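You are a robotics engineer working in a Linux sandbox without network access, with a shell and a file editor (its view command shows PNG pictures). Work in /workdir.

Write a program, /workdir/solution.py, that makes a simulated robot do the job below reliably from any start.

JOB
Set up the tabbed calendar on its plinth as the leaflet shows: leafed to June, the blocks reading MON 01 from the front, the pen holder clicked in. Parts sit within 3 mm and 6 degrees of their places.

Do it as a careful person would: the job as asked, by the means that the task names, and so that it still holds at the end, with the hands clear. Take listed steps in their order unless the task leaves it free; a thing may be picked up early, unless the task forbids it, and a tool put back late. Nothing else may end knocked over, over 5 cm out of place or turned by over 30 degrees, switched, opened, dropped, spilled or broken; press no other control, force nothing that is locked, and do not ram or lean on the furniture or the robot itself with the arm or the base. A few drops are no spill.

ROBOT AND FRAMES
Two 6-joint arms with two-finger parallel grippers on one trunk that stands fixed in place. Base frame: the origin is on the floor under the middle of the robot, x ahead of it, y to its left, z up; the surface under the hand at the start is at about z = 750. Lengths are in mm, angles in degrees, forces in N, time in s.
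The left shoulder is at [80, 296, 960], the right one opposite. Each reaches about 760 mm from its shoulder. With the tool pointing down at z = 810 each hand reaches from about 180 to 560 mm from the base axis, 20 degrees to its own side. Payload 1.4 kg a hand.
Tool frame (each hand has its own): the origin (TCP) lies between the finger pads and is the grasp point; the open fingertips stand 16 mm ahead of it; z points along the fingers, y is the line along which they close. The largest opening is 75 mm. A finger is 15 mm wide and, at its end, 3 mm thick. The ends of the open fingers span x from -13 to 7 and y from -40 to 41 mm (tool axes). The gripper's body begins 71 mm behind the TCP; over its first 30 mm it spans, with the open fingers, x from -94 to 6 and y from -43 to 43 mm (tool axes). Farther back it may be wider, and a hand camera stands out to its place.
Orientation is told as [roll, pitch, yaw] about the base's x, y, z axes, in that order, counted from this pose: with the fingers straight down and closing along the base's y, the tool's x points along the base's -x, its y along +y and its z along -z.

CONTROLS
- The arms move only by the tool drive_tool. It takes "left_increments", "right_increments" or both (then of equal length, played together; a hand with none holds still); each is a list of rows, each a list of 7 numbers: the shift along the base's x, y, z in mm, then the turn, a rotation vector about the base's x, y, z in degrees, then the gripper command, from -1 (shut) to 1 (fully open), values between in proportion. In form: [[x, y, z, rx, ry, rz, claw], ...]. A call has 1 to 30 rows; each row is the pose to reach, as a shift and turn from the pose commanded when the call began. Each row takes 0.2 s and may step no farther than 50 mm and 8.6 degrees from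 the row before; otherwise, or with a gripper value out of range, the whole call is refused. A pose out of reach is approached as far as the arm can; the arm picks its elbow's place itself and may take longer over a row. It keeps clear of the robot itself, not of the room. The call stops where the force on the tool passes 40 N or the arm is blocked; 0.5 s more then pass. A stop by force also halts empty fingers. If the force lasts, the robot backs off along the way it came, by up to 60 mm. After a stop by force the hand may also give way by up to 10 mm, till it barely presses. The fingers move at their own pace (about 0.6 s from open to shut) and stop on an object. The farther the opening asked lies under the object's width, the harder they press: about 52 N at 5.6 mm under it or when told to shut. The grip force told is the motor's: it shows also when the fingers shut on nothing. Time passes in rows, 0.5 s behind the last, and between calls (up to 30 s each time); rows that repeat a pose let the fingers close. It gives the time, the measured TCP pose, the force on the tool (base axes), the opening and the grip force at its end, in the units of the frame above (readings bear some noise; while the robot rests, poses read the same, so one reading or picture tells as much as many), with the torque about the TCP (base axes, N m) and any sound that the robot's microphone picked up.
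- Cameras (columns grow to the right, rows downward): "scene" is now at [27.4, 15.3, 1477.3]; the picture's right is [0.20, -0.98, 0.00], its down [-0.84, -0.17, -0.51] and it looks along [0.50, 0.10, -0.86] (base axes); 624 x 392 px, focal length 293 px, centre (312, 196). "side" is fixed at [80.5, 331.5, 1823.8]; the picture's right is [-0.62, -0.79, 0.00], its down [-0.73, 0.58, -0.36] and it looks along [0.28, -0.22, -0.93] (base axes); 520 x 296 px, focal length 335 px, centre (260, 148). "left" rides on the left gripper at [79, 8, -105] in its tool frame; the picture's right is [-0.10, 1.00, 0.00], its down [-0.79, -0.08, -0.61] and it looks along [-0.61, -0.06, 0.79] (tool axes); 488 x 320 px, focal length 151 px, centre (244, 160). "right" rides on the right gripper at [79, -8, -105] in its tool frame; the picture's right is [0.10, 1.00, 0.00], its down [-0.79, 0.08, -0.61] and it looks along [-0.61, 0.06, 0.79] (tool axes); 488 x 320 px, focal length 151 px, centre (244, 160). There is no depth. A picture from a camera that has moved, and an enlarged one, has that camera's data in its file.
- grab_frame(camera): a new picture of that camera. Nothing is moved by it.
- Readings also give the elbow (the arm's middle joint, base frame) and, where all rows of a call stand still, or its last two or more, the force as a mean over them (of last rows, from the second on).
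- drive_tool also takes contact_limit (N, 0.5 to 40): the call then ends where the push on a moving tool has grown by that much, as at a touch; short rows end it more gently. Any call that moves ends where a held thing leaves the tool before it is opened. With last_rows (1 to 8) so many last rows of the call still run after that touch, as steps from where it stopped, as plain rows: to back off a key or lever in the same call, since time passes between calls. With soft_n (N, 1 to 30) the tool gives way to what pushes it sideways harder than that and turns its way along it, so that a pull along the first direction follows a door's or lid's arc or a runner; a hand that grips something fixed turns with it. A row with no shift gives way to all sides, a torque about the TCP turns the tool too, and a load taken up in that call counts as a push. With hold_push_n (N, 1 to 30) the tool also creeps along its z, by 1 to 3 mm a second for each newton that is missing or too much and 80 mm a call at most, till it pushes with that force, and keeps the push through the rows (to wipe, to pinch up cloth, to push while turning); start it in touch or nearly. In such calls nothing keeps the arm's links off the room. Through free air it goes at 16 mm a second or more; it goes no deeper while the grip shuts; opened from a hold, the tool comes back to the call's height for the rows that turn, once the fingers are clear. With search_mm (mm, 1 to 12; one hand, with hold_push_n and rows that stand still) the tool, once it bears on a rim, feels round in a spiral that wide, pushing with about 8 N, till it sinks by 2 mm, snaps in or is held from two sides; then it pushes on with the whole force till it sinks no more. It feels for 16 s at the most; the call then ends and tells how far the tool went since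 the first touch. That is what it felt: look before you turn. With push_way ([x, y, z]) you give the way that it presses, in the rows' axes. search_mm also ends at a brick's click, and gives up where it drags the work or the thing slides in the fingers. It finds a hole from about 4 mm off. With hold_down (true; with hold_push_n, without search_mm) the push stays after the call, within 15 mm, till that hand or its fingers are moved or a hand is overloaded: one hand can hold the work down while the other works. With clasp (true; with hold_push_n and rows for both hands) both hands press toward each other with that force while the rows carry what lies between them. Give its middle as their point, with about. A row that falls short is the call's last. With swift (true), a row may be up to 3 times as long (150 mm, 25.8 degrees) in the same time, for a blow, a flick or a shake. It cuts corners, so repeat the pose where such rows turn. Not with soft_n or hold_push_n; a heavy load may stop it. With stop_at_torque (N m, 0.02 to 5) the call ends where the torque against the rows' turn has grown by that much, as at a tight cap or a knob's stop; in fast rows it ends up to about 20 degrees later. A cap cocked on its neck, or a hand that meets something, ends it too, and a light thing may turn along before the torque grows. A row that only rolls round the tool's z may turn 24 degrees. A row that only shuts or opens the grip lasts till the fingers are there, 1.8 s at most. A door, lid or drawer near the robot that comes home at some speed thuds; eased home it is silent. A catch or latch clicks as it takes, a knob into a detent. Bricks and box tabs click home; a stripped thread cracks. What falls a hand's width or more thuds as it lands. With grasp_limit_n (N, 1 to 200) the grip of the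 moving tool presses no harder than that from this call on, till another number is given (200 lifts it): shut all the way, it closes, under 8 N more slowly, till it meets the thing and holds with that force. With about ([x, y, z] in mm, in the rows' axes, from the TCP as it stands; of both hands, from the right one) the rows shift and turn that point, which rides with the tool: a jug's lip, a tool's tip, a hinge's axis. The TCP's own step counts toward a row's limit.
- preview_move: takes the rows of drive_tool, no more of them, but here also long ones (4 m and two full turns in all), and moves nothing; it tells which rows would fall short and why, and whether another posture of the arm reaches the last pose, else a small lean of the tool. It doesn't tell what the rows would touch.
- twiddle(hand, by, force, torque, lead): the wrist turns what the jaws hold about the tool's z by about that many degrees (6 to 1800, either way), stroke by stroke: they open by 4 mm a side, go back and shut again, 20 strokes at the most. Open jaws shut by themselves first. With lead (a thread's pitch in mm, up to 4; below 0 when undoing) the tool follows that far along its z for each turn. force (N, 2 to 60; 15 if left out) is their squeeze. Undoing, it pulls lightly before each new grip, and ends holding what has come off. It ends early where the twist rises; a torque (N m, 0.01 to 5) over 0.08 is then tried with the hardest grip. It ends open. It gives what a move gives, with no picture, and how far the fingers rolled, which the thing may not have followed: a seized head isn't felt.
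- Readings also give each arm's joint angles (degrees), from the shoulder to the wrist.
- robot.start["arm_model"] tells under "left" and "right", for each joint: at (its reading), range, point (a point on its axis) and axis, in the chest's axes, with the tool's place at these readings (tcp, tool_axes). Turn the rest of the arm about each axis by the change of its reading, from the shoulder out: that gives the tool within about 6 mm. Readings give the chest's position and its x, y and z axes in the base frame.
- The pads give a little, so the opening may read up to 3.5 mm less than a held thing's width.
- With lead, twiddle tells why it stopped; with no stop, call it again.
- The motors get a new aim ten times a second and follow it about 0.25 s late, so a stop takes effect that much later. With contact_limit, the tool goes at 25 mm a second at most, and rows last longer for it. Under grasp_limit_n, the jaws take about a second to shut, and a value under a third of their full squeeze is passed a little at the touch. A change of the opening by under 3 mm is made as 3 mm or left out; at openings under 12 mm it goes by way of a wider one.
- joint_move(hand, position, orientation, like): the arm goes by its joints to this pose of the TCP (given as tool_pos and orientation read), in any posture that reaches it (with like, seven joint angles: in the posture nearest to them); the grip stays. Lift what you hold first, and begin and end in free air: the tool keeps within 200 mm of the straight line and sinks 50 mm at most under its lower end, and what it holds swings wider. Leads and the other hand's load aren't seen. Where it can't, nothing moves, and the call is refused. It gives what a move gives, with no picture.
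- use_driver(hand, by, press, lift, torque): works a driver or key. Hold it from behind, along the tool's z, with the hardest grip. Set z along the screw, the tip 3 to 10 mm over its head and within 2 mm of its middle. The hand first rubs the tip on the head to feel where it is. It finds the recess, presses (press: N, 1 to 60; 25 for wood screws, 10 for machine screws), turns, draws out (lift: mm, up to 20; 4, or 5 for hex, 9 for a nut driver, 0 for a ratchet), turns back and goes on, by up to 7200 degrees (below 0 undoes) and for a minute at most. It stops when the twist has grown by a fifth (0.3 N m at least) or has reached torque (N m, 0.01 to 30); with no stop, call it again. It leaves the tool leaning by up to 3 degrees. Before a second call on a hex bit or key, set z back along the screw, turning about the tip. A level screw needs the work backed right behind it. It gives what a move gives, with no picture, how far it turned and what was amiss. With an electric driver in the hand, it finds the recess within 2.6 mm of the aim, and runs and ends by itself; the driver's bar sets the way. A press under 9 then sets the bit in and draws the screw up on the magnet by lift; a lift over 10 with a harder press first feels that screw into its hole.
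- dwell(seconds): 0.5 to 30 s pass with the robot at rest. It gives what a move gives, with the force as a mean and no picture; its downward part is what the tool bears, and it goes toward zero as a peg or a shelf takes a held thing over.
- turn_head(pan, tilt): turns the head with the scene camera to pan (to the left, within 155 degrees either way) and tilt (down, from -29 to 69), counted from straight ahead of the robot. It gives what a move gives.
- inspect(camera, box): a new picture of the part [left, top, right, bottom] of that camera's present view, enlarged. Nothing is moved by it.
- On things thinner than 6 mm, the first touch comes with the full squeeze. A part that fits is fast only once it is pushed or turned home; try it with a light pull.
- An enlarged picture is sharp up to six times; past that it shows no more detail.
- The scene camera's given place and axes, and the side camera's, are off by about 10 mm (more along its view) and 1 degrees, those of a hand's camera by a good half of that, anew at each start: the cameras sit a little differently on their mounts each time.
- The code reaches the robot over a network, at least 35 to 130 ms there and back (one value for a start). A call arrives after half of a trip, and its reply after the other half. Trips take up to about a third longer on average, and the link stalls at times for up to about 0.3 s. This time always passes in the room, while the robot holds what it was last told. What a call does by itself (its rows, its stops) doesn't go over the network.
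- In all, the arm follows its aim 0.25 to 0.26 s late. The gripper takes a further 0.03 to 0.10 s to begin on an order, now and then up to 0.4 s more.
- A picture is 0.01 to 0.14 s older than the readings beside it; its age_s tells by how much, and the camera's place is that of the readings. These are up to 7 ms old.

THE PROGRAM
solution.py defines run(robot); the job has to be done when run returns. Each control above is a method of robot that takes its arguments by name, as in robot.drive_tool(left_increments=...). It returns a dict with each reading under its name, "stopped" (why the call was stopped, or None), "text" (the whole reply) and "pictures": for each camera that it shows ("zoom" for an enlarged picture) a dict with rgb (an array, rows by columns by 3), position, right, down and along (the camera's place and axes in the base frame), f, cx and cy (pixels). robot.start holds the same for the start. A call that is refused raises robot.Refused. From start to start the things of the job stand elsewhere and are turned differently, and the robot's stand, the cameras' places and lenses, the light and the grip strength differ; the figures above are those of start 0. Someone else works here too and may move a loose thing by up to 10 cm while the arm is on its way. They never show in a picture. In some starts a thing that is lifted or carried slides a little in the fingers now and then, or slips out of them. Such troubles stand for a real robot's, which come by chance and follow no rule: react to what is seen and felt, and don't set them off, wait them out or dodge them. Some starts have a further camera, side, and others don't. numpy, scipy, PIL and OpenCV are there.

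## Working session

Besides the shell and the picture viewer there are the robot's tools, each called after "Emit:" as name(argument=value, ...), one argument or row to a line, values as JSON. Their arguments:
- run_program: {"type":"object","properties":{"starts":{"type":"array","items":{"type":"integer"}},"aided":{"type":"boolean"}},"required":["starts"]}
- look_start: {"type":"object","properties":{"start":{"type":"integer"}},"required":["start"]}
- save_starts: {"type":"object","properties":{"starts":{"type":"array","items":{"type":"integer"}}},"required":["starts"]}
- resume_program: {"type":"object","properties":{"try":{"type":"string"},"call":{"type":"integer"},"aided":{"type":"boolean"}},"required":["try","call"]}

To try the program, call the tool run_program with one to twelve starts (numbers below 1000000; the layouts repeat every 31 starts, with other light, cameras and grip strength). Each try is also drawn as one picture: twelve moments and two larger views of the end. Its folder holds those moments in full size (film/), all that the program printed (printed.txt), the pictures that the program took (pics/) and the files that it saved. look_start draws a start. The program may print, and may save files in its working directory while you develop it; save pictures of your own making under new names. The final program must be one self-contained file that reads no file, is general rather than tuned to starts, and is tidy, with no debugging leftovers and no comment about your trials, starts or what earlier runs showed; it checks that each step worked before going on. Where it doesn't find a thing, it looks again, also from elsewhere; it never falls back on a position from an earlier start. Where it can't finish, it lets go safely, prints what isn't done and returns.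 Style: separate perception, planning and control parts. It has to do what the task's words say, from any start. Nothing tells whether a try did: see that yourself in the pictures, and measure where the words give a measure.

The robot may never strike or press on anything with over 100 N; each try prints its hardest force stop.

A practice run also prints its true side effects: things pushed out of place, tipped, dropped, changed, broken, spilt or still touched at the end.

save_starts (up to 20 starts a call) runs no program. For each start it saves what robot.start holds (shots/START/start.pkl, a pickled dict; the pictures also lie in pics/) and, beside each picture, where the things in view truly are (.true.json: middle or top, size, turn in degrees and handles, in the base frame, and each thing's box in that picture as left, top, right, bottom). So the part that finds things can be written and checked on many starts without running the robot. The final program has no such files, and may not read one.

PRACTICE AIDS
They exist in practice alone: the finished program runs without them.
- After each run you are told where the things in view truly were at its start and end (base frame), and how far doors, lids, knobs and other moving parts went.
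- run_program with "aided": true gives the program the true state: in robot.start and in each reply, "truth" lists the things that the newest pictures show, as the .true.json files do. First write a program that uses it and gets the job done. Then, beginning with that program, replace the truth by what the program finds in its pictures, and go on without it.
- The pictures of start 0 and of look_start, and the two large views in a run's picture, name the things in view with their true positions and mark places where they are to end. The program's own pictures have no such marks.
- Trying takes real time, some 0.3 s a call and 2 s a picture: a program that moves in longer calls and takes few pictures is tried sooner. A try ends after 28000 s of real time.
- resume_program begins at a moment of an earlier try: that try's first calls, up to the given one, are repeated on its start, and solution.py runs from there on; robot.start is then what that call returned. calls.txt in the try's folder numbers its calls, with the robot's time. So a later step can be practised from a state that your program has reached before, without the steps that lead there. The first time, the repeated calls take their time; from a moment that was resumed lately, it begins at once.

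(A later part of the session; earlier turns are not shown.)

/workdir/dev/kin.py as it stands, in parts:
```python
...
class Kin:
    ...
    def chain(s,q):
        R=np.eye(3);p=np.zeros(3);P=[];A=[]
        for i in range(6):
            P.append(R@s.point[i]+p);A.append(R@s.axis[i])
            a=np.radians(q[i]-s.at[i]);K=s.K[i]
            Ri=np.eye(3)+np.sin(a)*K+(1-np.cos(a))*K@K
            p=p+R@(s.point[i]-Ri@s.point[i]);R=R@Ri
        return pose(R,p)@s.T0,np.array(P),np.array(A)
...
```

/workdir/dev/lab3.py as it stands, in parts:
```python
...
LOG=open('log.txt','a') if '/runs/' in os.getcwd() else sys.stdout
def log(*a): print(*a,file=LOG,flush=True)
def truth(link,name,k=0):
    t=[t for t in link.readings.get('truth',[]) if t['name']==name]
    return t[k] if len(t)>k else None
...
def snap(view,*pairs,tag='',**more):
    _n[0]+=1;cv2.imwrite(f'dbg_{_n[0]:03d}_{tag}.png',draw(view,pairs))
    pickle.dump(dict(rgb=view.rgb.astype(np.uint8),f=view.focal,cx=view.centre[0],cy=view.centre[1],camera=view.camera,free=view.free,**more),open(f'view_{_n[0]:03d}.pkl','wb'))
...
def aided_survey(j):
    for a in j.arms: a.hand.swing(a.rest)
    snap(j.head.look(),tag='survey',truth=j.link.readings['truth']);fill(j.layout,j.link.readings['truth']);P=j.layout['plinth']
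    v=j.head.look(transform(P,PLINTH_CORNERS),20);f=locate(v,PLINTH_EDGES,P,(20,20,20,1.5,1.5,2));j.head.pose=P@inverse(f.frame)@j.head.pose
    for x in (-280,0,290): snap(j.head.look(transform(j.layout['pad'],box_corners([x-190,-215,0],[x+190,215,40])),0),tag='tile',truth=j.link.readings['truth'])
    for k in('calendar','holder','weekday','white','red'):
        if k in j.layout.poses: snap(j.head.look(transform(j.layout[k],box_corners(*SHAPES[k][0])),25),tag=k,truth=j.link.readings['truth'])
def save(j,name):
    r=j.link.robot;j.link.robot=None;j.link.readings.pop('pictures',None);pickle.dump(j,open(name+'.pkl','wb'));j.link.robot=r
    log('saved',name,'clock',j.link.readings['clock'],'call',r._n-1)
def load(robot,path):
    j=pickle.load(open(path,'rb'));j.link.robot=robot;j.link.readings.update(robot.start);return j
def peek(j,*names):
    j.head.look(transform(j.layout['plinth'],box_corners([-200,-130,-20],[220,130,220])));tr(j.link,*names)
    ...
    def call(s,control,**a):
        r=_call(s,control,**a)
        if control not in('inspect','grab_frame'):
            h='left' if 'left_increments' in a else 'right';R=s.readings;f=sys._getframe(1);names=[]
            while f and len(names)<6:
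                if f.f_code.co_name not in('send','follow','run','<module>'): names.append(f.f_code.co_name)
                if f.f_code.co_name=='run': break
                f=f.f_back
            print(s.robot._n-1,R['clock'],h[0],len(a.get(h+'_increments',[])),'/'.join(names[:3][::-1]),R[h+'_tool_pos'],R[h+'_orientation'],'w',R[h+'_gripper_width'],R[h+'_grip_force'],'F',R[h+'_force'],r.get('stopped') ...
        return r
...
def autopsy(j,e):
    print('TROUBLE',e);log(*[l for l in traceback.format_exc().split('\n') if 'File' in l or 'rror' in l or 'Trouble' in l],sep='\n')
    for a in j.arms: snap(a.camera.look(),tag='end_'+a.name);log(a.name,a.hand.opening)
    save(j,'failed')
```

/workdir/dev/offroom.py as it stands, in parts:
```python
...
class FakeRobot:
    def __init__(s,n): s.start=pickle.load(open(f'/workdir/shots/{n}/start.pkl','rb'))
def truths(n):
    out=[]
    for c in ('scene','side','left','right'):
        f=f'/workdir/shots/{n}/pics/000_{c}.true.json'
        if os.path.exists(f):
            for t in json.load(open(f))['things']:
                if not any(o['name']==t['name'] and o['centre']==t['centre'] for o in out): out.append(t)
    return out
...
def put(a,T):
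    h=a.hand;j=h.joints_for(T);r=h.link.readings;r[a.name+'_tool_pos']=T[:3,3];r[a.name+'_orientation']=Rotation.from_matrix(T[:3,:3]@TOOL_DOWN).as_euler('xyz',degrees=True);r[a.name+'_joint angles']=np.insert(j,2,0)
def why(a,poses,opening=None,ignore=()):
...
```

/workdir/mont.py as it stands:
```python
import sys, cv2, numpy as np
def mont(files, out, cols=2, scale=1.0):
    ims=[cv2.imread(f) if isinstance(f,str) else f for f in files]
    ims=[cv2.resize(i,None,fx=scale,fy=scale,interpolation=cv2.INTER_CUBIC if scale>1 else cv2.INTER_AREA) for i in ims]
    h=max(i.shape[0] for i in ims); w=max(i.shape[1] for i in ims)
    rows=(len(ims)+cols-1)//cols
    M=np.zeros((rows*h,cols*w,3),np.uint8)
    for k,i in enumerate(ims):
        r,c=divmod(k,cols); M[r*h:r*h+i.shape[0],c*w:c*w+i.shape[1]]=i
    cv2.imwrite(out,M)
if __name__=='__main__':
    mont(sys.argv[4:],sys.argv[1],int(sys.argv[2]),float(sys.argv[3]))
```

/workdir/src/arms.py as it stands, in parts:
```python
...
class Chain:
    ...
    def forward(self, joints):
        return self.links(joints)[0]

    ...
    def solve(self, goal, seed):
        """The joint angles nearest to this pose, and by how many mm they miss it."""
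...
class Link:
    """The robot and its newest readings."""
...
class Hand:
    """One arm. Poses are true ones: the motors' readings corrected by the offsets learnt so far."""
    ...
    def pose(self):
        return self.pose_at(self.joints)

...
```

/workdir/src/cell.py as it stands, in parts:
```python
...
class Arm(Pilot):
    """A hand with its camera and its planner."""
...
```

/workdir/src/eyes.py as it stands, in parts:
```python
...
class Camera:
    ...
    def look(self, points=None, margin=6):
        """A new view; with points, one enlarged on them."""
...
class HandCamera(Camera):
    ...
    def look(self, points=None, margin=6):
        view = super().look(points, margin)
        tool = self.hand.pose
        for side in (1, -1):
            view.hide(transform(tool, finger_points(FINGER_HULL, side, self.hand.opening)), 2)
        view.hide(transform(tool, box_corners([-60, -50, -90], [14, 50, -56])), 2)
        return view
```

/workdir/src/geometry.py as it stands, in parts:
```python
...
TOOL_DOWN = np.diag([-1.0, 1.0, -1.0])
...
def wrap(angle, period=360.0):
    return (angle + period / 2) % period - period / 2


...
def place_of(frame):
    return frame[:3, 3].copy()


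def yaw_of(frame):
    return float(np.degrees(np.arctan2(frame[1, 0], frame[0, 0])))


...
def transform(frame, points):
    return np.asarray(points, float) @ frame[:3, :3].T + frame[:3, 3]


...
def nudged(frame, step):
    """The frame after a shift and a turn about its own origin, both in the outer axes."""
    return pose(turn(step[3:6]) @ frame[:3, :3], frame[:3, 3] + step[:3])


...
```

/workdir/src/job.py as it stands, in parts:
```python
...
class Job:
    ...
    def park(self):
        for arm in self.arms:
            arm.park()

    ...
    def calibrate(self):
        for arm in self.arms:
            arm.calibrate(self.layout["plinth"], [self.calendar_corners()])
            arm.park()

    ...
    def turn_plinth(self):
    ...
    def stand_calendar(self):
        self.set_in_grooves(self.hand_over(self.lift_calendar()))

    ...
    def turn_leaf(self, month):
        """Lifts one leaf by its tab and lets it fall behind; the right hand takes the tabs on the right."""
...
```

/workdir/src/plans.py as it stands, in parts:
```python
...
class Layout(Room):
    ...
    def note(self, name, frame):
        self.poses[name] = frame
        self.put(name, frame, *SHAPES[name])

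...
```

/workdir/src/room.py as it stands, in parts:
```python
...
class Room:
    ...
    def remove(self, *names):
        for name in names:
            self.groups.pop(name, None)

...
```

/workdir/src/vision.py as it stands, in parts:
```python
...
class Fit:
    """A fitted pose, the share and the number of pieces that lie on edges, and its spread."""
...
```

Emit:
resume_program(
  try="027_start12",
  call=37,
  aided=true,
)

```text
start 12: the program ran to its end; ended at 148 s after 77 calls; force stops 0; side effects: none; picture: runs/028_start12/film.png
truly, at the start (base frame, mm): calendar plinth middle [409.0, 61.0, 764.0], turned 80.0 degrees; date cube middle [542.0, -315.0, 769.0], turned 128.0 degrees; tabbed calendar middle [377.0, 339.0, 794.0], turned -91.0 degrees; weekday block middle [306.0, -270.0, 770.0], turned -83.0 degrees; date cube middle [252.0, -299.0, 770.0], turned -155.0 degrees; desk pen middle [475.0, -292.0, 827.0], turned -90.0 degrees; pen holder middle [476.0, -234.0, 807.0], turned -91.0 degrees; desk pad middle [379.0, 39.0, 752.0], turned -91.0 degrees; tabbed january leaf middle [386.0, 337.0, 798.0], turned to -0.0 degrees (shut 0.0, open 329.0); tabbed march leaf middle [386.0, 337.0, 798.0], turned to -0.0 degrees (shut 0.0, open 329.0); tabbed may leaf middle [386.0, 337.0, 797.0], turned to -0.0 degrees (shut 0.0, open 329.0); back board middle [366.0, 339.0, 792.0], turned to -0.0 degrees (shut 0.0, open 28.0); tabbed july leaf middle [387.0, 337.0, 797.0], turned to -0.0 degrees (shut 0.0, open 329.0); tabbed september leaf middle [387.0, 337.0, 796.0], turned to -0.0 degrees (shut 0.0, open 329.0); tabbed november leaf middle [387.0, 337.0, 796.0], turned to -0.0 degrees (shut 0.0, open 329.0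); drilled block middle [476.0, -262.0, 772.0], turned -91.0 degrees
truly, at the end (base frame, mm): calendar plinth middle [406.0, 4.0, 764.0], turned -90.0 degrees; date cube middle [542.0, -315.0, 769.0], turned 128.0 degrees; tabbed calendar middle [377.0, 339.0, 794.0], turned -91.0 degrees; weekday block middle [306.0, -270.0, 770.0], turned -83.0 degrees; date cube middle [252.0, -298.0, 770.0], turned -155.0 degrees; desk pen middle [475.0, -292.0, 827.0], turned -91.0 degrees; pen holder middle [476.0, -234.0, 807.0], turned -91.0 degrees; back board middle [366.0, 339.0, 792.0], turned to -0.0 degrees (shut 0.0, open 28.0); tabbed february leaf middle [386.0, 341.0, 798.0], turned to -0.0 degrees (shut 0.0, open 329.0); tabbed april leaf middle [386.0, 341.0, 798.0], turned to -0.0 degrees (shut 0.0, open 329.0); tabbed june leaf middle [386.0, 341.0, 797.0], turned to -0.0 degrees (shut 0.0, open 329.0); tabbed august leaf middle [387.0, 341.0, 797.0], turned to -0.0 degrees (shut 0.0, open 329.0); tabbed january leaf middle [386.0, 337.0, 798.0], turned to -0.0 degrees (shut 0.0, open 329.0); tabbed october leaf middle [387.0, 341.0, 796.0], turned to -0.0 degrees (shut 0.0, open 329.0); tabbed march leaf middle [386.0, 337.0, 798.0], turned to -0.0 degrees (shut 0.0, open 329.0); tabbed december leaf middle [387.0, 341.0, 796.0], turned to -0.0 degrees (shut 0.0, open 329.0)
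truly, parts that move: tabbed january leaf turns from 0 (shut) to 329 (open) degrees: -0 at the start, -0 to -0 on the way, -0 at the end; tabbed march leaf turns from 0 (shut) to 329 (open) degrees: -0 at the start, -0 to -0 on the way, -0 at the end; tabbed may leaf turns from 0 (shut) to 329 (open) degrees: -0 at the start, -0 to -0 on the way, -0 at the end; back board turns from 0 (shut) to 28 (open) degrees: -0 at the start, -0 to -0 on the way, -0 at the end; tabbed july leaf turns from 0 (shut) to 329 (open) degrees: -0 at the start, -0 to -0 on the way, -0 at the end; tabbed september leaf turns from 0 (shut) to 329 (open) degrees: -0 at the start, -0 to -0 on the way, -0 at the end; tabbed november leaf turns from 0 (shut) to 329 (open) degrees: -0 at the start, -0 to -0 on the way, -0 at the end; tabbed february leaf turns from 0 (shut) to 329 (open) degrees: -0 at the start, -0 to -0 on the way, -0 at the end
```

```bash
cd /workdir && cat runs/028_start12/log.txt; cut -c1-170 runs/028_start12/trace.txt | head -32
```

```text
 [1] turn_plinth 0.8 127 [0.3 1.8 1.5 0.1 0.1 0.2] sp [0.1 0.2 0.2]
   T calendar plinth [408.0, 0.0, 764.0] -72.0 0 
[405.1   2.3 773. ] -71.00000000000001
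saved turned clock 107.7 call 39
 [2] turn_plinth 0.84 134 [ 1.  -0.9  1.2 -0.4 -0.1  0.3] sp [0.1 0.2 0.2]
   T calendar plinth [406.0, 4.0, 764.0] -90.0 0 
[405.1   2.3 773. ] -91.0
saved turned clock 148.2 call 77
1 60.0 r 1 turn_plinth/open_to [248.1, -492.6, 1016.0] [-1.5, -1.6, -0.6] w 75.1 0.2 F [2.5, -1.3, 1.9] 
2 64.5 r 18 turn_plinth/go [422.2, 31.2, 871.4] [-2.0, -3.9, 72.6] w 75.1 0.2 F [-1.9, -2.8, -0.4] 
3 65.4 r 2 turn_plinth/go [376.2, 69.4, 854.3] [-1.2, -2.3, 78.8] w 75.1 0.0 F [1.8, 0.7, 0.3] 
5 66.8 r 3 turn_plinth/close_in/glide [377.1, 77.5, 793.2] [-1.2, -2.4, 79.4] w 75.1 0.1 F [-0.9, -2.6, 0.9] 
6 67.6 r 1 close_in/settle/settle [377.8, 78.4, 808.3] [-1.2, -2.4, 79.5] w 75.1 0.1 F [-2.6, -2.3, -0.4] 
7 68.4 r 1 close_in/settle/settle [372.2, 69.9, 788.7] [-0.5, -0.1, 79.5] w 75.1 0.0 F [0.7, -0.1, 0.5] 
8 69.3 r 1 settle/settle/glide [372.8, 73.9, 796.4] [-0.3, -1.6, 79.4] w 75.1 0.0 F [1.7, 2.1, 0.3] 
9 70.0 r 1 close_in/settle/settle [378.3, 77.5, 807.8] [-1.9, -2.4, 79.5] w 75.1 0.1 F [1.8, 1.8, -1.2] 
   settled False [-3.2 -3.1 -7.1 -0.2  0.8 -0. ]
10 71.0 r 2 turn_plinth/close_in/glide [374.3, 73.2, 788.3] [-0.8, -1.6, 79.5] w 74.9 0.0 F [5.8, 6.4, 1.0] 
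11 71.8 r 1 close_in/settle/settle [378.5, 79.8, 797.4] [-1.6, -3.0, 79.5] w 75.1 0.0 F [-4.4, -6.2, 0.9] 
12 72.6 r 1 close_in/settle/settle [372.8, 72.5, 788.2] [-1.2, -1.2, 79.6] w 75.1 0.1 F [4.9, 8.1, 2.6] 
   settled False [ 2.6  2.3  2.3  0.9 -0.1 -0.2]
13 73.8 r 3 turn_plinth/lean [373.1, 72.1, 786.6] [-1.2, -1.2, 79.6] w 75.1 0.0 F [-0.5, -0.8, 5.5] 
14 75.0 r 1 turn_plinth/open_to [372.6, 72.1, 786.8] [-1.2, -1.2, 79.5] w 70.9 9.8 F [4.5, 4.5, 6.6] 
15 76.2 r 1 turn_plinth/open_to [372.3, 72.1, 787.1] [-1.2, -1.2, 79.6] w 70.6 54.9 F [-1.8, -0.8, 5.6] 
16 77.0 r 1 turn_plinth/glide [373.2, 70.3, 789.0] [-0.7, -1.0, 79.2] w 70.6 54.4 F [-7.4, -9.0, -4.6] 
17 77.8 r 1 turn_plinth/settle/settle [373.0, 71.4, 789.3] [-0.8, -1.1, 79.4] w 70.6 54.5 F [-1.2, -3.3, -3.6] 
18 78.5 r 1 turn_plinth/settle/settle [372.3, 71.9, 789.1] [-0.8, -1.0, 79.5] w 70.6 54.8 F [-8.5, -11.0, -4.0] 
19 79.3 r 1 turn_plinth/settle/settle [374.4, 72.0, 789.7] [-0.7, -1.1, 79.3] w 70.6 53.9 F [-0.1, 0.3, -3.9] 
   settled True [ 0.9  1.   3.2  0.8 -0.7 -0. ]
20 80.5 r 3 turn_plinth/glide [375.8, 41.9, 789.2] [-1.3, -3.6, 80.2] w 70.6 54.8 F [6.9, 9.4, -3.8] 
21 81.3 r 1 turn_plinth/settle/settle [372.8, 36.8, 791.1] [-0.6, -2.4, 79.4] w 70.6 55.1 F [-1.1, -1.6, -5.5] 
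22 82.1 r 1 turn_plinth/settle/settle [372.3, 35.0, 791.8] [-0.5, -2.0, 79.5] w 70.6 54.9 F [-1.7, -1.0, -4.9] 
23 82.8 r 1 turn_plinth/settle/settle [372.9, 32.1, 792.0] [-1.0, -1.2, 79.5] w 70.6 54.9 F [3.1, 2.9, -5.1] 
   settled True [ 2.   0.6  0.9  0.7 -0.5 -0.2]
24 84.5 r 5 turn_plinth/glide [332.2, 24.8, 840.6] [0.0, 0.6, 79.3] w 70.6 54.2 F [2.9, 3.3, -5.9] 
25 85.4 r 1 turn_plinth/settle/settle [341.5, 34.6, 853.5] [-1.2, -1.8, 78.9] w 70.6 55.1 F [1.9, 1.8, -7.0] 
26 86.2 r 1 turn_plinth/settle/settle [335.2, 28.9, 843.3] [-0.5, -0.3, 79.1] w 70.6 54.6 F [2.0, 3.5, -5.3] 
27 87.2 r 1 turn_plinth/settle/settle [339.0, 32.3, 845.7] [-1.2, -1.6, 79.0] w 70.6 54.1 F [4.4, 6.1, -6.9] 
   settled True [ 0.3  1.2  3.1  0.4 -0.1  0.3]
28 91.3 r 18 turn_plinth/glide [369.2, 43.6, 847.6] [1.1, -3.2, -1.4] w 70.6 54.8 F [4.5, 5.5, -6.2] 
```

```bash
cd /workdir && cat >> dev/lab3.py <<'E'
if '/runs/' in os.getcwd():
    JL=open('joints.txt','a');_send2=Hand.send
    def send2(s,aims,**o):
        q0=s.joints;r=_send2(s,aims,**o);q=s.joints;a=s.chain.solve(s.aim,q)[0];b=s.chain.solve(aims[-2],q)[0] if len(aims)>1 else q0
        print(s.link.robot._n-1,int(s.name=='left'),len(aims),int(r),len(s.load),*np.r_[q0,q,a,b,s.leads.ravel()].round(3),file=JL,flush=True);return r
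    Hand.send=send2
E
cat > solution.py <<'E'
import sys; sys.path.insert(0,'/workdir/dev')
from lab3 import *
def run(robot):
    j=Job(robot)
    try:
        aided_survey(j);j.calibrate();save(j,'calibrated')
        while abs(wrap(yaw_of(j.layout['plinth'])+90))>8:
            j.turn_plinth();j.park();peek(j,'plinth');log(place_of(j.layout['plinth']),yaw_of(j.layout['plinth']));t=truth(j.link,'calendar plinth');j.layout.note('plinth',pose(rz(t['yaw']),np.array(t['centre'])+[0,0,9]));save(j,'turned')
        j.stand_calendar();peek(j,'tabbed cal');save(j,'stood')
        for m in range(5):
            j.turn_leaf(m);peek(j,'tabbed cal')
        j.park();save(j,'leafed');snap(j.head.look(transform(j.layout['calendar'],TENT_CORNERS),10),tag='leafed')
    except Trouble as e: autopsy(j,e)
E
```

```text
(no output)
```

Emit:
run_program(
  starts=[12,3],
  aided=true,
)

```text
start 12: the program crashed; ended at 3 s after 1 calls; force stops 0; side effects: none; picture: runs/029_start12/film.png
truly, at the start (base frame, mm): calendar plinth middle [409.0, 61.0, 764.0], turned 80.0 degrees; date cube middle [542.0, -315.0, 769.0], turned 128.0 degrees; tabbed calendar middle [377.0, 339.0, 794.0], turned -91.0 degrees; weekday block middle [306.0, -270.0, 770.0], turned -83.0 degrees; date cube middle [252.0, -299.0, 770.0], turned -155.0 degrees; desk pen middle [475.0, -292.0, 827.0], turned -90.0 degrees; pen holder middle [476.0, -234.0, 807.0], turned -91.0 degrees; desk pad middle [379.0, 39.0, 752.0], turned -91.0 degrees; tabbed january leaf middle [386.0, 337.0, 798.0], turned to -0.0 degrees (shut 0.0, open 329.0); tabbed march leaf middle [386.0, 337.0, 798.0], turned to -0.0 degrees (shut 0.0, open 329.0); tabbed may leaf middle [386.0, 337.0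, 797.0], turned to -0.0 degrees (shut 0.0, open 329.0); back board middle [366.0, 339.0, 792.0], turned to -0.0 degrees (shut 0.0, open 28.0); tabbed july leaf middle [387.0, 337.0, 797.0], turned to -0.0 degrees (shut 0.0, open 329.0); tabbed september leaf middle [387.0, 337.0, 796.0], turned to -0.0 degrees (shut 0.0, open 329.0); tabbed november leaf middle [387.0, 337.0, 796.0], turned to -0.0 degrees (shut 0.0, open 329.0); drilled block middle [476.0, -262.0, 772.0], turned -91.0 degrees
truly, at the end (base frame, mm): calendar plinth middle [409.0, 61.0, 764.0], turned 80.0 degrees; date cube middle [542.0, -315.0, 769.0], turned 128.0 degrees; tabbed calendar middle [377.0, 339.0, 794.0], turned -91.0 degrees; weekday block middle [306.0, -270.0, 770.0], turned -83.0 degrees; date cube middle [252.0, -299.0, 770.0], turned -155.0 degrees; desk pen middle [475.0, -292.0, 827.0], turned -90.0 degrees; pen holder middle [476.0, -234.0, 807.0], turned -91.0 degrees; desk pad middle [379.0, 39.0, 752.0], turned -91.0 degrees; back board middle [366.0, 339.0, 792.0], turned to -0.0 degrees (shut 0.0, open 28.0); tabbed february leaf middle [386.0, 341.0, 798.0], turned to -0.0 degrees (shut 0.0, open 329.0); tabbed april leaf middle [386.0, 341.0, 798.0], turned to -0.0 degrees (shut 0.0, open 329.0); tabbed june leaf middle [386.0, 341.0, 797.0], turned to -0.0 degrees (shut 0.0, open 329.0); tabbed august leaf middle [387.0, 341.0, 797.0], turned to -0.0 degrees (shut 0.0, open 329.0); tabbed january leaf middle [386.0, 337.0, 798.0], turned to -0.0 degrees (shut 0.0, open 329.0); tabbed october leaf middle [387.0, 341.0, 796.0], turned to -0.0 degrees (shut 0.0, open 329.0); tabbed march leaf middle [386.0, 337.0, 798.0], turned to -0.0 degrees (shut 0.0, open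 329.0)
truly, parts that move: tabbed january leaf turns from 0 (shut) to 329 (open) degrees: -0 at the start, -0 to -0 on the way, -0 at the end; tabbed march leaf turns from 0 (shut) to 329 (open) degrees: -0 at the start, -0 to -0 on the way, -0 at the end; tabbed may leaf turns from 0 (shut) to 329 (open) degrees: -0 at the start, -0 to -0 on the way, -0 at the end; back board turns from 0 (shut) to 28 (open) degrees: -0 at the start, -0 to -0 on the way, -0 at the end; tabbed july leaf turns from 0 (shut) to 329 (open) degrees: -0 at the start, -0 to -0 on the way, -0 at the end; tabbed september leaf turns from 0 (shut) to 329 (open) degrees: -0 at the start, -0 to -0 on the way, -0 at the end; tabbed november leaf turns from 0 (shut) to 329 (open) degrees: -0 at the start, -0 to -0 on the way, -0 at the end; tabbed february leaf turns from 0 (shut) to 329 (open) degrees: -0 at the start, -0 to -0 on the way, -0 at the end
Traceback (most recent call last):
  File "solution.py", line 6, in run
    aided_survey(j);j.calibrate();save(j,'calibrated')
    ~~~~~~~~~~~~^^^
  File "/workdir/dev/lab3.py", line 53, in aided_survey
    for a in j.arms: a.hand.swing(a.rest)
                     ~~~~~~~~~~~~^^^^^^^^
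  File "/workdir/src/arms.py", line 225, in swing
    return end is not None and self.follow(self.path_over([end], pace), **options)
                               ~~~~~~~~~~~^^^^^^^^^^^^^^^^^^^^^^^^^^^^^^^^^^^^^^^^
  File "/workdir/src/arms.py", line 183, in follow
    done = self.send(aims, **options)
  File "/workdir/dev/lab3.py", line 91, in send2
    print(s.link.robot._n-1,int(s.name=='left'),len(aims),int(r),len(s.load),*np.r_[q0,q,a,b,s.leads.ravel()].round(3),file=JL,flush=True);return r
                                                                     ^^^^^^
AttributeError: 'Hand' object has no attribute 'load'. Did you mean: 'leads'?

start 3: the program crashed; ended at 3 s after 1 calls; force stops 0; side effects: none; picture: runs/029_start3/film.png
truly, at the start (base frame, mm): calendar plinth middle [510.0, 42.0, 764.0], turned -90.0 degrees; date cube middle [654.0, -266.0, 768.0], turned 10.0 degrees; tabbed calendar middle [480.0, 379.0, 794.0], turned -90.0 degrees; weekday block middle [396.0, -213.0, 770.0], turned -174.0 degrees; date cube middle [467.0, -317.0, 770.0], turned -122.0 degrees; desk pen middle [579.0, -251.0, 827.0], turned -90.0 degrees; pen holder middle [580.0, -193.0, 807.0], turned -90.0 degrees; desk pad middle [482.0, 79.0, 752.0], turned -90.0 degrees; back board middle [468.0, 379.0, 792.0], turned to -0.0 degrees (shut 0.0, open 28.0); pen middle [450.0, -655.0, 755.0], turned 5.0 degrees; pen middle [490.0, -610.0, 755.0], turned -10.0 degrees; tabbed january leaf middle [488.0, 377.0, 798.0], turned to -0.0 degrees (shut 0.0, open 329.0); tabbed march leaf middle [489.0, 377.0, 798.0], turned to -0.0 degrees (shut 0.0, open 329.0); tabbed may leaf middle [489.0, 377.0, 797.0], turned to -0.0 degrees (shut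 0.0, open 329.0); tabbed july leaf middle [489.0, 377.0, 797.0], turned to -0.0 degrees (shut 0.0, open 329.0); tabbed september leaf middle [490.0, 377.0, 796.0], turned to -0.0 degrees (shut 0.0, open 329.0)
truly, at the end (base frame, mm): calendar plinth middle [510.0, 42.0, 764.0], turned -90.0 degrees; date cube middle [654.0, -266.0, 768.0], turned 10.0 degrees; tabbed calendar middle [480.0, 379.0, 794.0], turned -90.0 degrees; weekday block middle [396.0, -213.0, 770.0], turned -174.0 degrees; date cube middle [467.0, -317.0, 770.0], turned -122.0 degrees; desk pen middle [579.0, -251.0, 827.0], turned -90.0 degrees; pen holder middle [580.0, -193.0, 807.0], turned -90.0 degrees; back board middle [468.0, 379.0, 792.0], turned to -0.0 degrees (shut 0.0, open 28.0); pen middle [450.0, -655.0, 755.0], turned 5.0 degrees; pen middle [490.0, -610.0, 755.0], turned -10.0 degrees; tabbed february leaf middle [488.0, 381.0, 798.0], turned to -0.0 degrees (shut 0.0, open 329.0); tabbed april leaf middle [489.0, 381.0, 798.0], turned to -0.0 degrees (shut 0.0, open 329.0); tabbed june leaf middle [489.0, 381.0, 797.0], turned to -0.0 degrees (shut 0.0, open 329.0); tabbed january leaf middle [488.0, 377.0, 798.0], turned to -0.0 degrees (shut 0.0, open 329.0); tabbed august leaf middle [489.0, 381.0, 797.0], turned to -0.0 degrees (shut 0.0, open 329.0); tabbed march leaf middle [489.0, 377.0, 798.0], turned to -0.0 degrees (shut 0.0, open 329.0)
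truly, parts that move: back board turns from 0 (shut) to 28 (open) degrees: -0 at the start, -0 to -0 on the way, -0 at the end; tabbed january leaf turns from 0 (shut) to 329 (open) degrees: -0 at the start, -0 to -0 on the way, -0 at the end; tabbed march leaf turns from 0 (shut) to 329 (open) degrees: -0 at the start, -0 to -0 on the way, -0 at the end; tabbed may leaf turns from 0 (shut) to 329 (open) degrees: -0 at the start, -0 to -0 on the way, -0 at the end; tabbed july leaf turns from 0 (shut) to 329 (open) degrees: -0 at the start, -0 to -0 on the way, -0 at the end; tabbed september leaf turns from 0 (shut) to 329 (open) degrees: -0 at the start, -0 to -0 on the way, -0 at the end; tabbed february leaf turns from 0 (shut) to 329 (open) degrees: -0 at the start, -0 to -0 on the way, -0 at the end; tabbed april leaf turns from 0 (shut) to 329 (open) degrees: -0 at the start, -0 to -0 on the way, -0 at the end
Traceback (most recent call last):
  File "solution.py", line 6, in run
    aided_survey(j);j.calibrate();save(j,'calibrated')
    ~~~~~~~~~~~~^^^
  File "/workdir/dev/lab3.py", line 53, in aided_survey
    for a in j.arms: a.hand.swing(a.rest)
                     ~~~~~~~~~~~~^^^^^^^^
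  File "/workdir/src/arms.py", line 225, in swing
    return end is not None and self.follow(self.path_over([end], pace), **options)
                               ~~~~~~~~~~~^^^^^^^^^^^^^^^^^^^^^^^^^^^^^^^^^^^^^^^^
  File "/workdir/src/arms.py", line 183, in follow
    done = self.send(aims, **options)
  File "/workdir/dev/lab3.py", line 91, in send2
    print(s.link.robot._n-1,int(s.name=='left'),len(aims),int(r),len(s.load),*np.r_[q0,q,a,b,s.leads.ravel()].round(3),file=JL,flush=True);return r
                                                                     ^^^^^^
AttributeError: 'Hand' object has no attribute 'load'. Did you mean: 'leads'?
```

```bash
cd /workdir && sed -i 's/int(r),len(s.load),/int(r),round(s.opening,1),/' dev/lab3.py && cat > dev/mock.py <<'E'
"""./py dev/mock.py START... : dry run of solution.py on a kinematic robot; every fit returns its guess."""
import sys,os,pickle,runpy,json,time
os.makedirs('/tmp/runs/mock',exist_ok=True);os.chdir('/tmp/runs/mock')
for f in os.listdir('.'): os.remove(f)
sys.path[:0]=['/workdir/src','/workdir/dev']
import vision
vision.locate=lambda view,model,guess,*a,**k: vision.Fit(guess,1.0,100,vision.np.zeros(6))
from lab3 import *
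import lab3
from offroom import truths
lab3.snap=lambda *a,**k:None
Arm.holds=lambda *a,**k:True
class Mock:
    class Refused(Exception): pass
    def __init__(s,n):
        s.start=pickle.load(open(f'/workdir/shots/{n}/start.pkl','rb'));s.start['truth']=truths(n);s._n=1;s.n=n
        s.link=Link(s);s.h={k:Hand(s.link,k) for k in('left','right')};s.q={k:h.joints for k,h in s.h.items()};s.aim={k:h.aim for k,h in s.h.items()};s.r=s.link.readings
    def reply(s,**k):
        s._n+=1;return dict(s.r,stopped=None,**k)
    def grab_frame(s,camera): return s.reply()
    def inspect(s,camera,box): return s.reply(pictures={'zoom':s.start['pictures'][camera]})
    def turn_head(s,pan,tilt): return s.reply()
    def dwell(s,seconds): return s.reply()
    def drive_tool(s,**a):
        for k,h in s.h.items():
            rows=a.get(k+'_increments')
            if rows:
                json.dumps(a);R=np.array(rows);D=np.diff(np.r_[np.zeros((1,7)),R],axis=0)
                assert len(R)<=30 and np.linalg.norm(D[:,:3],axis=1).max()<=50 and abs(R[:,6]).max()<=1
                for row in R:
                    g=nudged(s.aim[k],row);q,_=h.chain.solve(g,s.q[k]);s.q[k]=np.clip(s.q[k],q-h.DEAD_BAND,q+h.DEAD_BAND)
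                s.aim[k]=g;T=h.chain.forward(s.q[k]);s.r[k+'_tool_pos']=T[:3,3];s.r[k+'_orientation']=Rotation.from_matrix(T[:3,:3]@TOOL_DOWN).as_euler('xyz',degrees=True)
                s.r[k+'_joint angles']=np.insert(s.q[k],2,0);s.r[k+'_gripper_width']=(R[-1,6]+1)*37.5;s.r['clock']=round(s.r['clock']+.2*len(R)+.6,1)
        return s.reply()
lab3.MOCK=True
for n in sys.argv[1:]:
    t=time.time();m=Mock(int(n));runpy.run_path('/workdir/solution.py')['run'](m);print('mock',n,'clock',m.r['clock'],'calls',m._n,f'cpu {time.time()-t:.0f}')
E
./py dev/mock.py 3 2>&1 | tail -20
```

```text
mock 3 clock 165.2 calls 123 cpu 6
```

Emit:
run_program(
  starts=[12,3],
  aided=true,
)

```text
start 12: the program crashed; ended at 158 s after 117 calls; force stops 0; side effects: none; picture: runs/030_start12/film.png
truly, at the start (base frame, mm): calendar plinth middle [409.0, 61.0, 764.0], turned 80.0 degrees; date cube middle [542.0, -315.0, 769.0], turned 128.0 degrees; tabbed calendar middle [377.0, 339.0, 794.0], turned -91.0 degrees; weekday block middle [306.0, -270.0, 770.0], turned -83.0 degrees; date cube middle [252.0, -299.0, 770.0], turned -155.0 degrees; desk pen middle [475.0, -292.0, 827.0], turned -90.0 degrees; pen holder middle [476.0, -234.0, 807.0], turned -91.0 degrees; desk pad middle [379.0, 39.0, 752.0], turned -91.0 degrees; tabbed january leaf middle [386.0, 337.0, 798.0], turned to -0.0 degrees (shut 0.0, open 329.0); tabbed march leaf middle [386.0, 337.0, 798.0], turned to -0.0 degrees (shut 0.0, open 329.0); tabbed may leaf middle [386.0, 337.0, 797.0], turned to -0.0 degrees (shut 0.0, open 329.0); back board middle [366.0, 339.0, 792.0], turned to -0.0 degrees (shut 0.0, open 28.0); tabbed july leaf middle [387.0, 337.0, 797.0], turned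 to -0.0 degrees (shut 0.0, open 329.0); tabbed september leaf middle [387.0, 337.0, 796.0], turned to -0.0 degrees (shut 0.0, open 329.0); tabbed november leaf middle [387.0, 337.0, 796.0], turned to -0.0 degrees (shut 0.0, open 329.0); drilled block middle [476.0, -262.0, 772.0], turned -91.0 degrees
truly, at the end (base frame, mm): calendar plinth middle [406.0, 5.0, 764.0], turned -91.0 degrees; date cube middle [542.0, -315.0, 769.0], turned 128.0 degrees; tabbed calendar middle [392.0, 308.0, 794.0], turned -105.0 degrees; weekday block middle [306.0, -270.0, 770.0], turned -83.0 degrees; date cube middle [252.0, -299.0, 770.0], turned -155.0 degrees; desk pen middle [475.0, -292.0, 827.0], turned -90.0 degrees; pen holder middle [476.0, -234.0, 807.0], turned -91.0 degrees; back board middle [381.0, 311.0, 792.0], turned to -0.0 degrees (shut 0.0, open 28.0); tabbed february leaf middle [401.0, 308.0, 798.0], turned to -0.0 degrees (shut 0.0, open 329.0); tabbed april leaf middle [402.0, 308.0, 798.0], turned to -0.0 degrees (shut 0.0, open 329.0); tabbed january leaf middle [400.0, 304.0, 798.0], turned to -0.0 degrees (shut 0.0, open 329.0); tabbed june leaf middle [402.0, 308.0, 797.0], turned to -0.0 degrees (shut 0.0, open 329.0); tabbed march leaf middle [401.0, 304.0, 798.0], turned to -0.0 degrees (shut 0.0, open 329.0); tabbed august leaf middle [402.0, 308.0, 797.0], turned to -0.0 degrees (shut 0.0, open 329.0); tabbed may leaf middle [401.0, 304.0, 797.0], turned to -0.0 degrees (shut 0.0, open 329.0); tabbed october leaf middle [403.0, 308.0, 796.0], turned to -0.0 degrees (shut 0.0, open 329.0)
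truly, parts that move: tabbed january leaf turns from 0 (shut) to 329 (open) degrees: -0 at the start, -0 to -0 on the way, -0 at the end; tabbed march leaf turns from 0 (shut) to 329 (open) degrees: -0 at the start, -0 to -0 on the way, -0 at the end; tabbed may leaf turns from 0 (shut) to 329 (open) degrees: -0 at the start, -0 to -0 on the way, -0 at the end; back board turns from 0 (shut) to 28 (open) degrees: -0 at the start, -0 to -0 on the way, -0 at the end; tabbed july leaf turns from 0 (shut) to 329 (open) degrees: -0 at the start, -0 to -0 on the way, -0 at the end; tabbed september leaf turns from 0 (shut) to 329 (open) degrees: -0 at the start, -0 to -0 on the way, -0 at the end; tabbed november leaf turns from 0 (shut) to 329 (open) degrees: -0 at the start, -0 to -0 on the way, -0 at the end; tabbed february leaf turns from 0 (shut) to 329 (open) degrees: -0 at the start, -0 to -0 on the way, -0 at the end
TROUBLE the left hand missed the calendar
Traceback (most recent call last):
  File "solution.py", line 9, in run
    j.stand_calendar();peek(j,'tabbed cal');save(j,'stood')
    ~~~~~~~~~~~~~~~~^^
  File "/workdir/src/job.py", line 152, in stand_calendar
    self.set_in_grooves(self.hand_over(self.lift_calendar()))
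                                       ~~~~~~~~~~~~~~~~~~^^
  File "/workdir/src/job.py", line 82, in lift_calendar
    need(arm.holds(BOARDS_WIDTH), "the left hand missed the calendar")
    ~~~~^^^^^^^^^^^^^^^^^^^^^^^^^^^^^^^^^^^^^^^^^^^^^^^^^^^^^^^^^^^^^^
  File "/workdir/src/cell.py", line 13, in need
    raise Trouble(what)
cell.Trouble: the left hand missed the calendar

During handling of the above exception, another exception occurred:

Traceback (most recent call last):
  File "solution.py", line 13, in run
    except Trouble as e: autopsy(j,e)
                         ~~~~~~~^^^^^
  File "/workdir/dev/lab3.py", line 84, in autopsy
    print('TROUBLE',e);log(*[l for l in traceback.format_exc().split('\n') if 'File' in l or 'rror' in l or 'Trouble' in l],sep='\n')
                       ~~~^^^^^^^^^^^^^^^^^^^^^^^^^^^^^^^^^^^^^^^^^^^^^^^^^^^^^^^^^^^^^^^^^^^^^^^^^^^^^^^^^^^^^^^^^^^^^^^^^^^^^^^^^^^
TypeError: log() got an unexpected keyword argument 'sep'

start 3: the program crashed; ended at 165 s after 121 calls; force stops 0; side effects: none; picture: runs/030_start3/film.png
truly, at the start (base frame, mm): calendar plinth middle [510.0, 42.0, 764.0], turned -90.0 degrees; date cube middle [654.0, -266.0, 768.0], turned 10.0 degrees; tabbed calendar middle [480.0, 379.0, 794.0], turned -90.0 degrees; weekday block middle [396.0, -213.0, 770.0], turned -174.0 degrees; date cube middle [467.0, -317.0, 770.0], turned -122.0 degrees; desk pen middle [579.0, -251.0, 827.0], turned -90.0 degrees; pen holder middle [580.0, -193.0, 807.0], turned -90.0 degrees; desk pad middle [482.0, 79.0, 752.0], turned -90.0 degrees; back board middle [468.0, 379.0, 792.0], turned to -0.0 degrees (shut 0.0, open 28.0); pen middle [450.0, -655.0, 755.0], turned 5.0 degrees;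 pen middle [490.0, -610.0, 755.0], turned -10.0 degrees; tabbed january leaf middle [488.0, 377.0, 798.0], turned to -0.0 degrees (shut 0.0, open 329.0); tabbed march leaf middle [489.0, 377.0, 798.0], turned to -0.0 degrees (shut 0.0, open 329.0); tabbed may leaf middle [489.0, 377.0, 797.0], turned to -0.0 degrees (shut 0.0, open 329.0); tabbed july leaf middle [489.0, 377.0, 797.0], turned to -0.0 degrees (shut 0.0, open 329.0); tabbed september leaf middle [490.0, 377.0, 796.0], turned to -0.0 degrees (shut 0.0, open 329.0)
truly, at the end (base frame, mm): calendar plinth middle [510.0, 42.0, 764.0], turned -90.0 degrees; date cube middle [654.0, -266.0, 768.0], turned 10.0 degrees; tabbed calendar middle [560.0, 30.0, 860.0], turned -76.0 degrees; weekday block middle [396.0, -213.0, 770.0], turned -174.0 degrees; date cube middle [467.0, -317.0, 770.0], turned -122.0 degrees; desk pen middle [579.0, -251.0, 827.0], turned -90.0 degrees; pen holder middle [580.0, -193.0, 807.0], turned -90.0 degrees; memo block middle [508.0, 379.0, 773.0], turned -91.0 degrees; desk pad middle [482.0, 79.0, 752.0], turned -90.0 degrees; tabbed november leaf middle [561.0, 28.0, 871.0], turned to -0.0 degrees (shut 0.0, open 329.0); tabbed september leaf middle [560.0, 28.0, 870.0], turned to -0.0 degrees (shut 0.0, open 329.0); tabbed july leaf middle [560.0, 28.0, 870.0], turned to -0.0 degrees (shut 0.0, open 329.0); tabbed may leaf middle [559.0, 28.0, 870.0], turned to -0.0 degrees (shut 0.0, open 329.0); tabbed march leaf middle [559.0, 28.0, 870.0], turned to -0.0 degrees (shut 0.0, open 329.0); tabbed january leaf middle [558.0, 28.0, 870.0], turned to -0.0 degrees (shut 0.0, open 329.0); tabbed february leaf middle [558.0, 32.0, 870.0], turned to -0.0 degrees (shut 0.0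, open 329.0)
truly, parts that move: back board turns from 0 (shut) to 28 (open) degrees: -0 at the start, -0 to 27.6 on the way, 27.6 at the end; tabbed january leaf turns from 0 (shut) to 329 (open) degrees: -0 at the start, -0 to 88 on the way, -0 at the end; tabbed march leaf turns from 0 (shut) to 329 (open) degrees: -0 at the start, -0 to -0 on the way, -0 at the end; tabbed may leaf turns from 0 (shut) to 329 (open) degrees: -0 at the start, -0 to -0 on the way, -0 at the end; tabbed july leaf turns from 0 (shut) to 329 (open) degrees: -0 at the start, -0 to -0 on the way, -0 at the end; tabbed september leaf turns from 0 (shut) to 329 (open) degrees: -0 at the start, -0 to -0 on the way, -0 at the end; tabbed february leaf turns from 0 (shut) to 329 (open) degrees: -0 at the start, -0 to -0 on the way, -0 at the end; tabbed april leaf turns from 0 (shut) to 329 (open) degrees: -0 at the start, -0 to -0 on the way, -0 at the end
TROUBLE the left hand can't see the tabs
Traceback (most recent call last):
  File "solution.py", line 11, in run
    j.turn_leaf(m);peek(j,'tabbed cal')
    ~~~~~~~~~~~^^^
  File "/workdir/src/job.py", line 167, in turn_leaf
    need(calendar is not None, f"the {arm.name} hand can't see the tabs")
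    ~~~~^^^^^^^^^^^^^^^^^^^^^^^^^^^^^^^^^^^^^^^^^^^^^^^^^^^^^^^^^^^^^^^^^
  File "/workdir/src/cell.py", line 13, in need
    raise Trouble(what)
cell.Trouble: the left hand can't see the tabs

During handling of the above exception, another exception occurred:

Traceback (most recent call last):
  File "solution.py", line 13, in run
    except Trouble as e: autopsy(j,e)
                         ~~~~~~~^^^^^
  File "/workdir/dev/lab3.py", line 84, in autopsy
    print('TROUBLE',e);log(*[l for l in traceback.format_exc().split('\n') if 'File' in l or 'rror' in l or 'Trouble' in l],sep='\n')
                       ~~~^^^^^^^^^^^^^^^^^^^^^^^^^^^^^^^^^^^^^^^^^^^^^^^^^^^^^^^^^^^^^^^^^^^^^^^^^^^^^^^^^^^^^^^^^^^^^^^^^^^^^^^^^^^
TypeError: log() got an unexpected keyword argument 'sep'
```

```bash
cd /workdir && sed -i 's/^def log(\*a): print(\*a,file=LOG,flush=True)/def log(*a,**k): print(*a,file=LOG,flush=True,**k)/' dev/lab3.py; tail -3 runs/030_start12/log.txt; grep -A30 lift_cal runs/030_start12/trace.txt | cut -c1-150|tail -16; echo; tail -13 runs/030_start3/log.txt;  grep -A30 turn_leaf runs/030_start3/trace.txt | cut -c1-150 | head -16
```

```text
saved turned clock 142.0 call 106
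 [25] lift_calendar 0.9 104 [-1.6  0.9 -3.2  0.3  0.6  0.3] sp [0.2 0.1 0.2]
 [26] lift_calendar 0.88 83 [-3.7 -1.1 -2.5 -0.3  1.2 -0. ] sp [0.6 0.5 0.4]
107 143.9 l 6 lift_calendar/go/send2 [315.3, 369.5, 951.6] [12.1, -16.1, -34.0] w 75.1 0.0 F [2.6, 1.4, 2.1] 
109 145.4 l 1 lift_calendar/open_to/send2 [314.4, 368.2, 950.5] [11.9, -16.2, -34.3] w 32.6 0.1 F [2.6, 1.0, 1.1] 
110 149.7 l 18 lift_calendar/go/send2 [257.8, 447.1, 864.4] [-46.0, 16.6, 45.0] w 32.6 0.0 F [-0.5, -0.4, 1.8] 
111 150.5 l 1 lift_calendar/go/send2 [259.5, 444.3, 851.3] [-46.5, 18.4, 46.6] w 32.6 0.1 F [0.1, -0.5, 1.7] 
113 151.8 l 3 close_in/glide/send2 [264.9, 434.1, 797.3] [-46.0, 18.3, 47.0] w 32.6 0.1 F [0.2, 2.3, 1.4] 
   settled True [ 0.9  0.7  0.4  0.2  0.2 -0.3]
114 153.2 l 4 close_in/glide/send2 [296.2, 403.0, 798.8] [-45.4, 17.2, 47.3] w 32.6 0.2 F [0.3, 2.9, -1.9] 
115 153.9 l 1 settle/settle/send2 [296.8, 399.0, 794.0] [-45.3, 18.3, 47.2] w 32.6 0.0 F [-1.9, -0.5, 1.5] 
   settled True [-0.4  1.3  2.4 -0.  -0.4 -0. ]
116 155.1 l 1 lift_calendar/open_to/send2 [298.3, 396.5, 796.8] [-46.1, 19.5, 47.7] w 0.0 43.1 F [-0.1, 0.4, 1.1] 
117 157.5 l 9 lift_calendar/glide/send2 [312.7, 390.6, 946.6] [-45.5, 17.2, 47.2] w 0.0 43.1 F [-0.1, 0.3, -1.6] 

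 [34] watch_calendar 0.72 89 [-0.3 -5.1 -0.2 -0.3 -0.4 -0.5] sp [0.6 0.3 0.2]
 [35] watch_calendar 0.78 84 [-1.  -3.6  0.2 -0.2 -0.1 -0.3] sp [0.2 0.3 0.3]
 [36] watch_calendar 0.73 90 [-0.4 -3.6  0.5 -0.3 -0.  -0.3] sp [0.5 0.3 0.2]
 [37] watch_calendar 0.75 82 [-1.  -3.5  0.2 -0.2 -0.1 -0.3] sp [0.2 0.3 0.3]
 [38] watch_calendar 0.75 93 [-0.8 -3.   0.  -0.2  0.1 -0.3] sp [0.5 0.3 0.2]
 [39] watch_calendar 0.79 79 [-1.  -3.6  0.1 -0.2 -0.1 -0.3] sp [0.2 0.3 0.4]
 [40] watch_calendar 0.77 97 [-0.7 -2.7 -0.5 -0.1  0.1 -0.3] sp [0.5 0.3 0.2]
 [41] watch_calendar 0.82 78 [-0.9 -3.6  0.2 -0.2 -0.1 -0.3] sp [0.2 0.3 0.5]
   T tabbed calendar [523.0, 59.0, 855.0] -90.0 76 
saved stood clock 138.4 call 104
 [42] turn_leaf 0.53 55 [ 8.1  2.  -5.2 -0.7  0.9 -0.9] sp [0.6 0.4 0.1]
   T tabbed calendar [560.0, 30.0, 860.0] -76.0 76 
 [43] turn_leaf 0.28 19 [ -3.5 -17.3   4.3  -0.3   0.3   0.4] sp [2.2 1.1 1.1]
105 140.3 r 1 turn_leaf/open_to/send2 [532.1, 6.2, 997.8] [-35.9, -47.7, 116.7] w 0.0 43.3 F [2.3, 1.4, -0.6] 
106 145.0 r 18 turn_leaf/go/send2 [450.6, -129.4, 933.1] [67.6, -14.4, -32.9] w 0.0 43.2 F [3.3, 0.9, -1.7] 
107 146.7 r 5 turn_leaf/go/send2 [464.6, -115.7, 837.2] [70.4, -0.3, -43.0] w 0.0 43.8 F [0.8, -1.2, 2.3] 
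109 148.5 r 3 close_in/glide/send2 [528.1, -95.2, 812.0] [68.8, -0.4, -47.1] w 0.0 43.7 F [-2.7, -1.9, 2.5] 
110 149.4 r 1 settle/settle/send2 [525.3, -96.6, 809.9] [68.1, 0.8, -46.7] w 0.0 43.7 F [-1.0, -0.2, -0.8] 
111 150.2 r 1 settle/settle/send2 [525.6, -95.1, 810.0] [68.2, 0.6, -46.8] w 0.0 43.7 F [-2.2, -1.0, 2.9] 
112 151.1 r 1 settle/settle/send2 [526.3, -96.5, 810.1] [68.2, 0.6, -47.0] w 0.0 43.6 F [-1.0, 0.1, -0.8] 
   settled True [ 0.1 -0.5  0.6 -0.5 -0.1 -0.1]
113 152.3 r 3 close_in/glide/send2 [530.8, -69.2, 811.0] [68.3, 0.5, -47.2] w 0.0 43.5 F [-1.8, -1.0, 3.5] 
114 153.1 r 1 settle/settle/send2 [525.4, -68.9, 808.9] [68.1, 1.0, -46.5] w 0.0 43.5 F [1.0, 0.3, 0.0] 
   settled True [ 1.4  0.   1.9 -0.6 -0.4 -0.6]
115 157.5 r 18 turn_leaf/glide/send2 [474.0, -52.0, 1047.3] [73.9, 0.8, -32.4] w 0.0 43.5 F [-3.8, 0.4, -2.8] 
116 159.5 r 7 turn_leaf/glide/send2 [593.9, -55.7, 1044.3] [74.9, 0.3, -32.3] w 0.0 43.6 F [-8.0, -0.3, -1.3] 
117 160.7 r 2 turn_leaf/glide/send2 [559.0, -97.9, 1062.5] [74.4, 0.1, -31.8] w 0.0 43.5 F [0.0, 1.0, -0.7] 
119 161.9 l 1 turn_leaf/open_to/send2 [435.3, 180.2, 960.7] [-7.0, -50.7, -43.3] w 0.0 45.8 F [1.6, 0.1, 0.5] 
120 165.2 l 13 turn_leaf/go/send2 [476.0, 241.8, 828.2] [-64.8, 1.0, 32.5] w 0.0 46.5 F [-0.4, -0.9, 3.0] 
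```

```bash
cd /workdir && ls runs/030_start12/film runs/030_start3/film | tr '\n' ' '; python3 mont.py /tmp/a.png 2 1 runs/030_start12/dbg_026* runs/030_start12/film/11* runs/030_start3/dbg_042* runs/030_start3/dbg_041*
```

```text
runs/030_start12/film: 00_0s.png 01_6s.png 02_18s.png 03_41s.png 04_53s.png 05_66s.png 06_77s.png 07_93s.png 08_105s.png 09_124s.png 10_142s.png 11_158s.png  runs/030_start3/film: 00_0s.png 01_10s.png 02_25s.png 03_48s.png 04_62s.png 05_75s.png 06_87s.png 07_99s.png 08_112s.png 09_133s.png 10_149s.png 11_165s.png 
```

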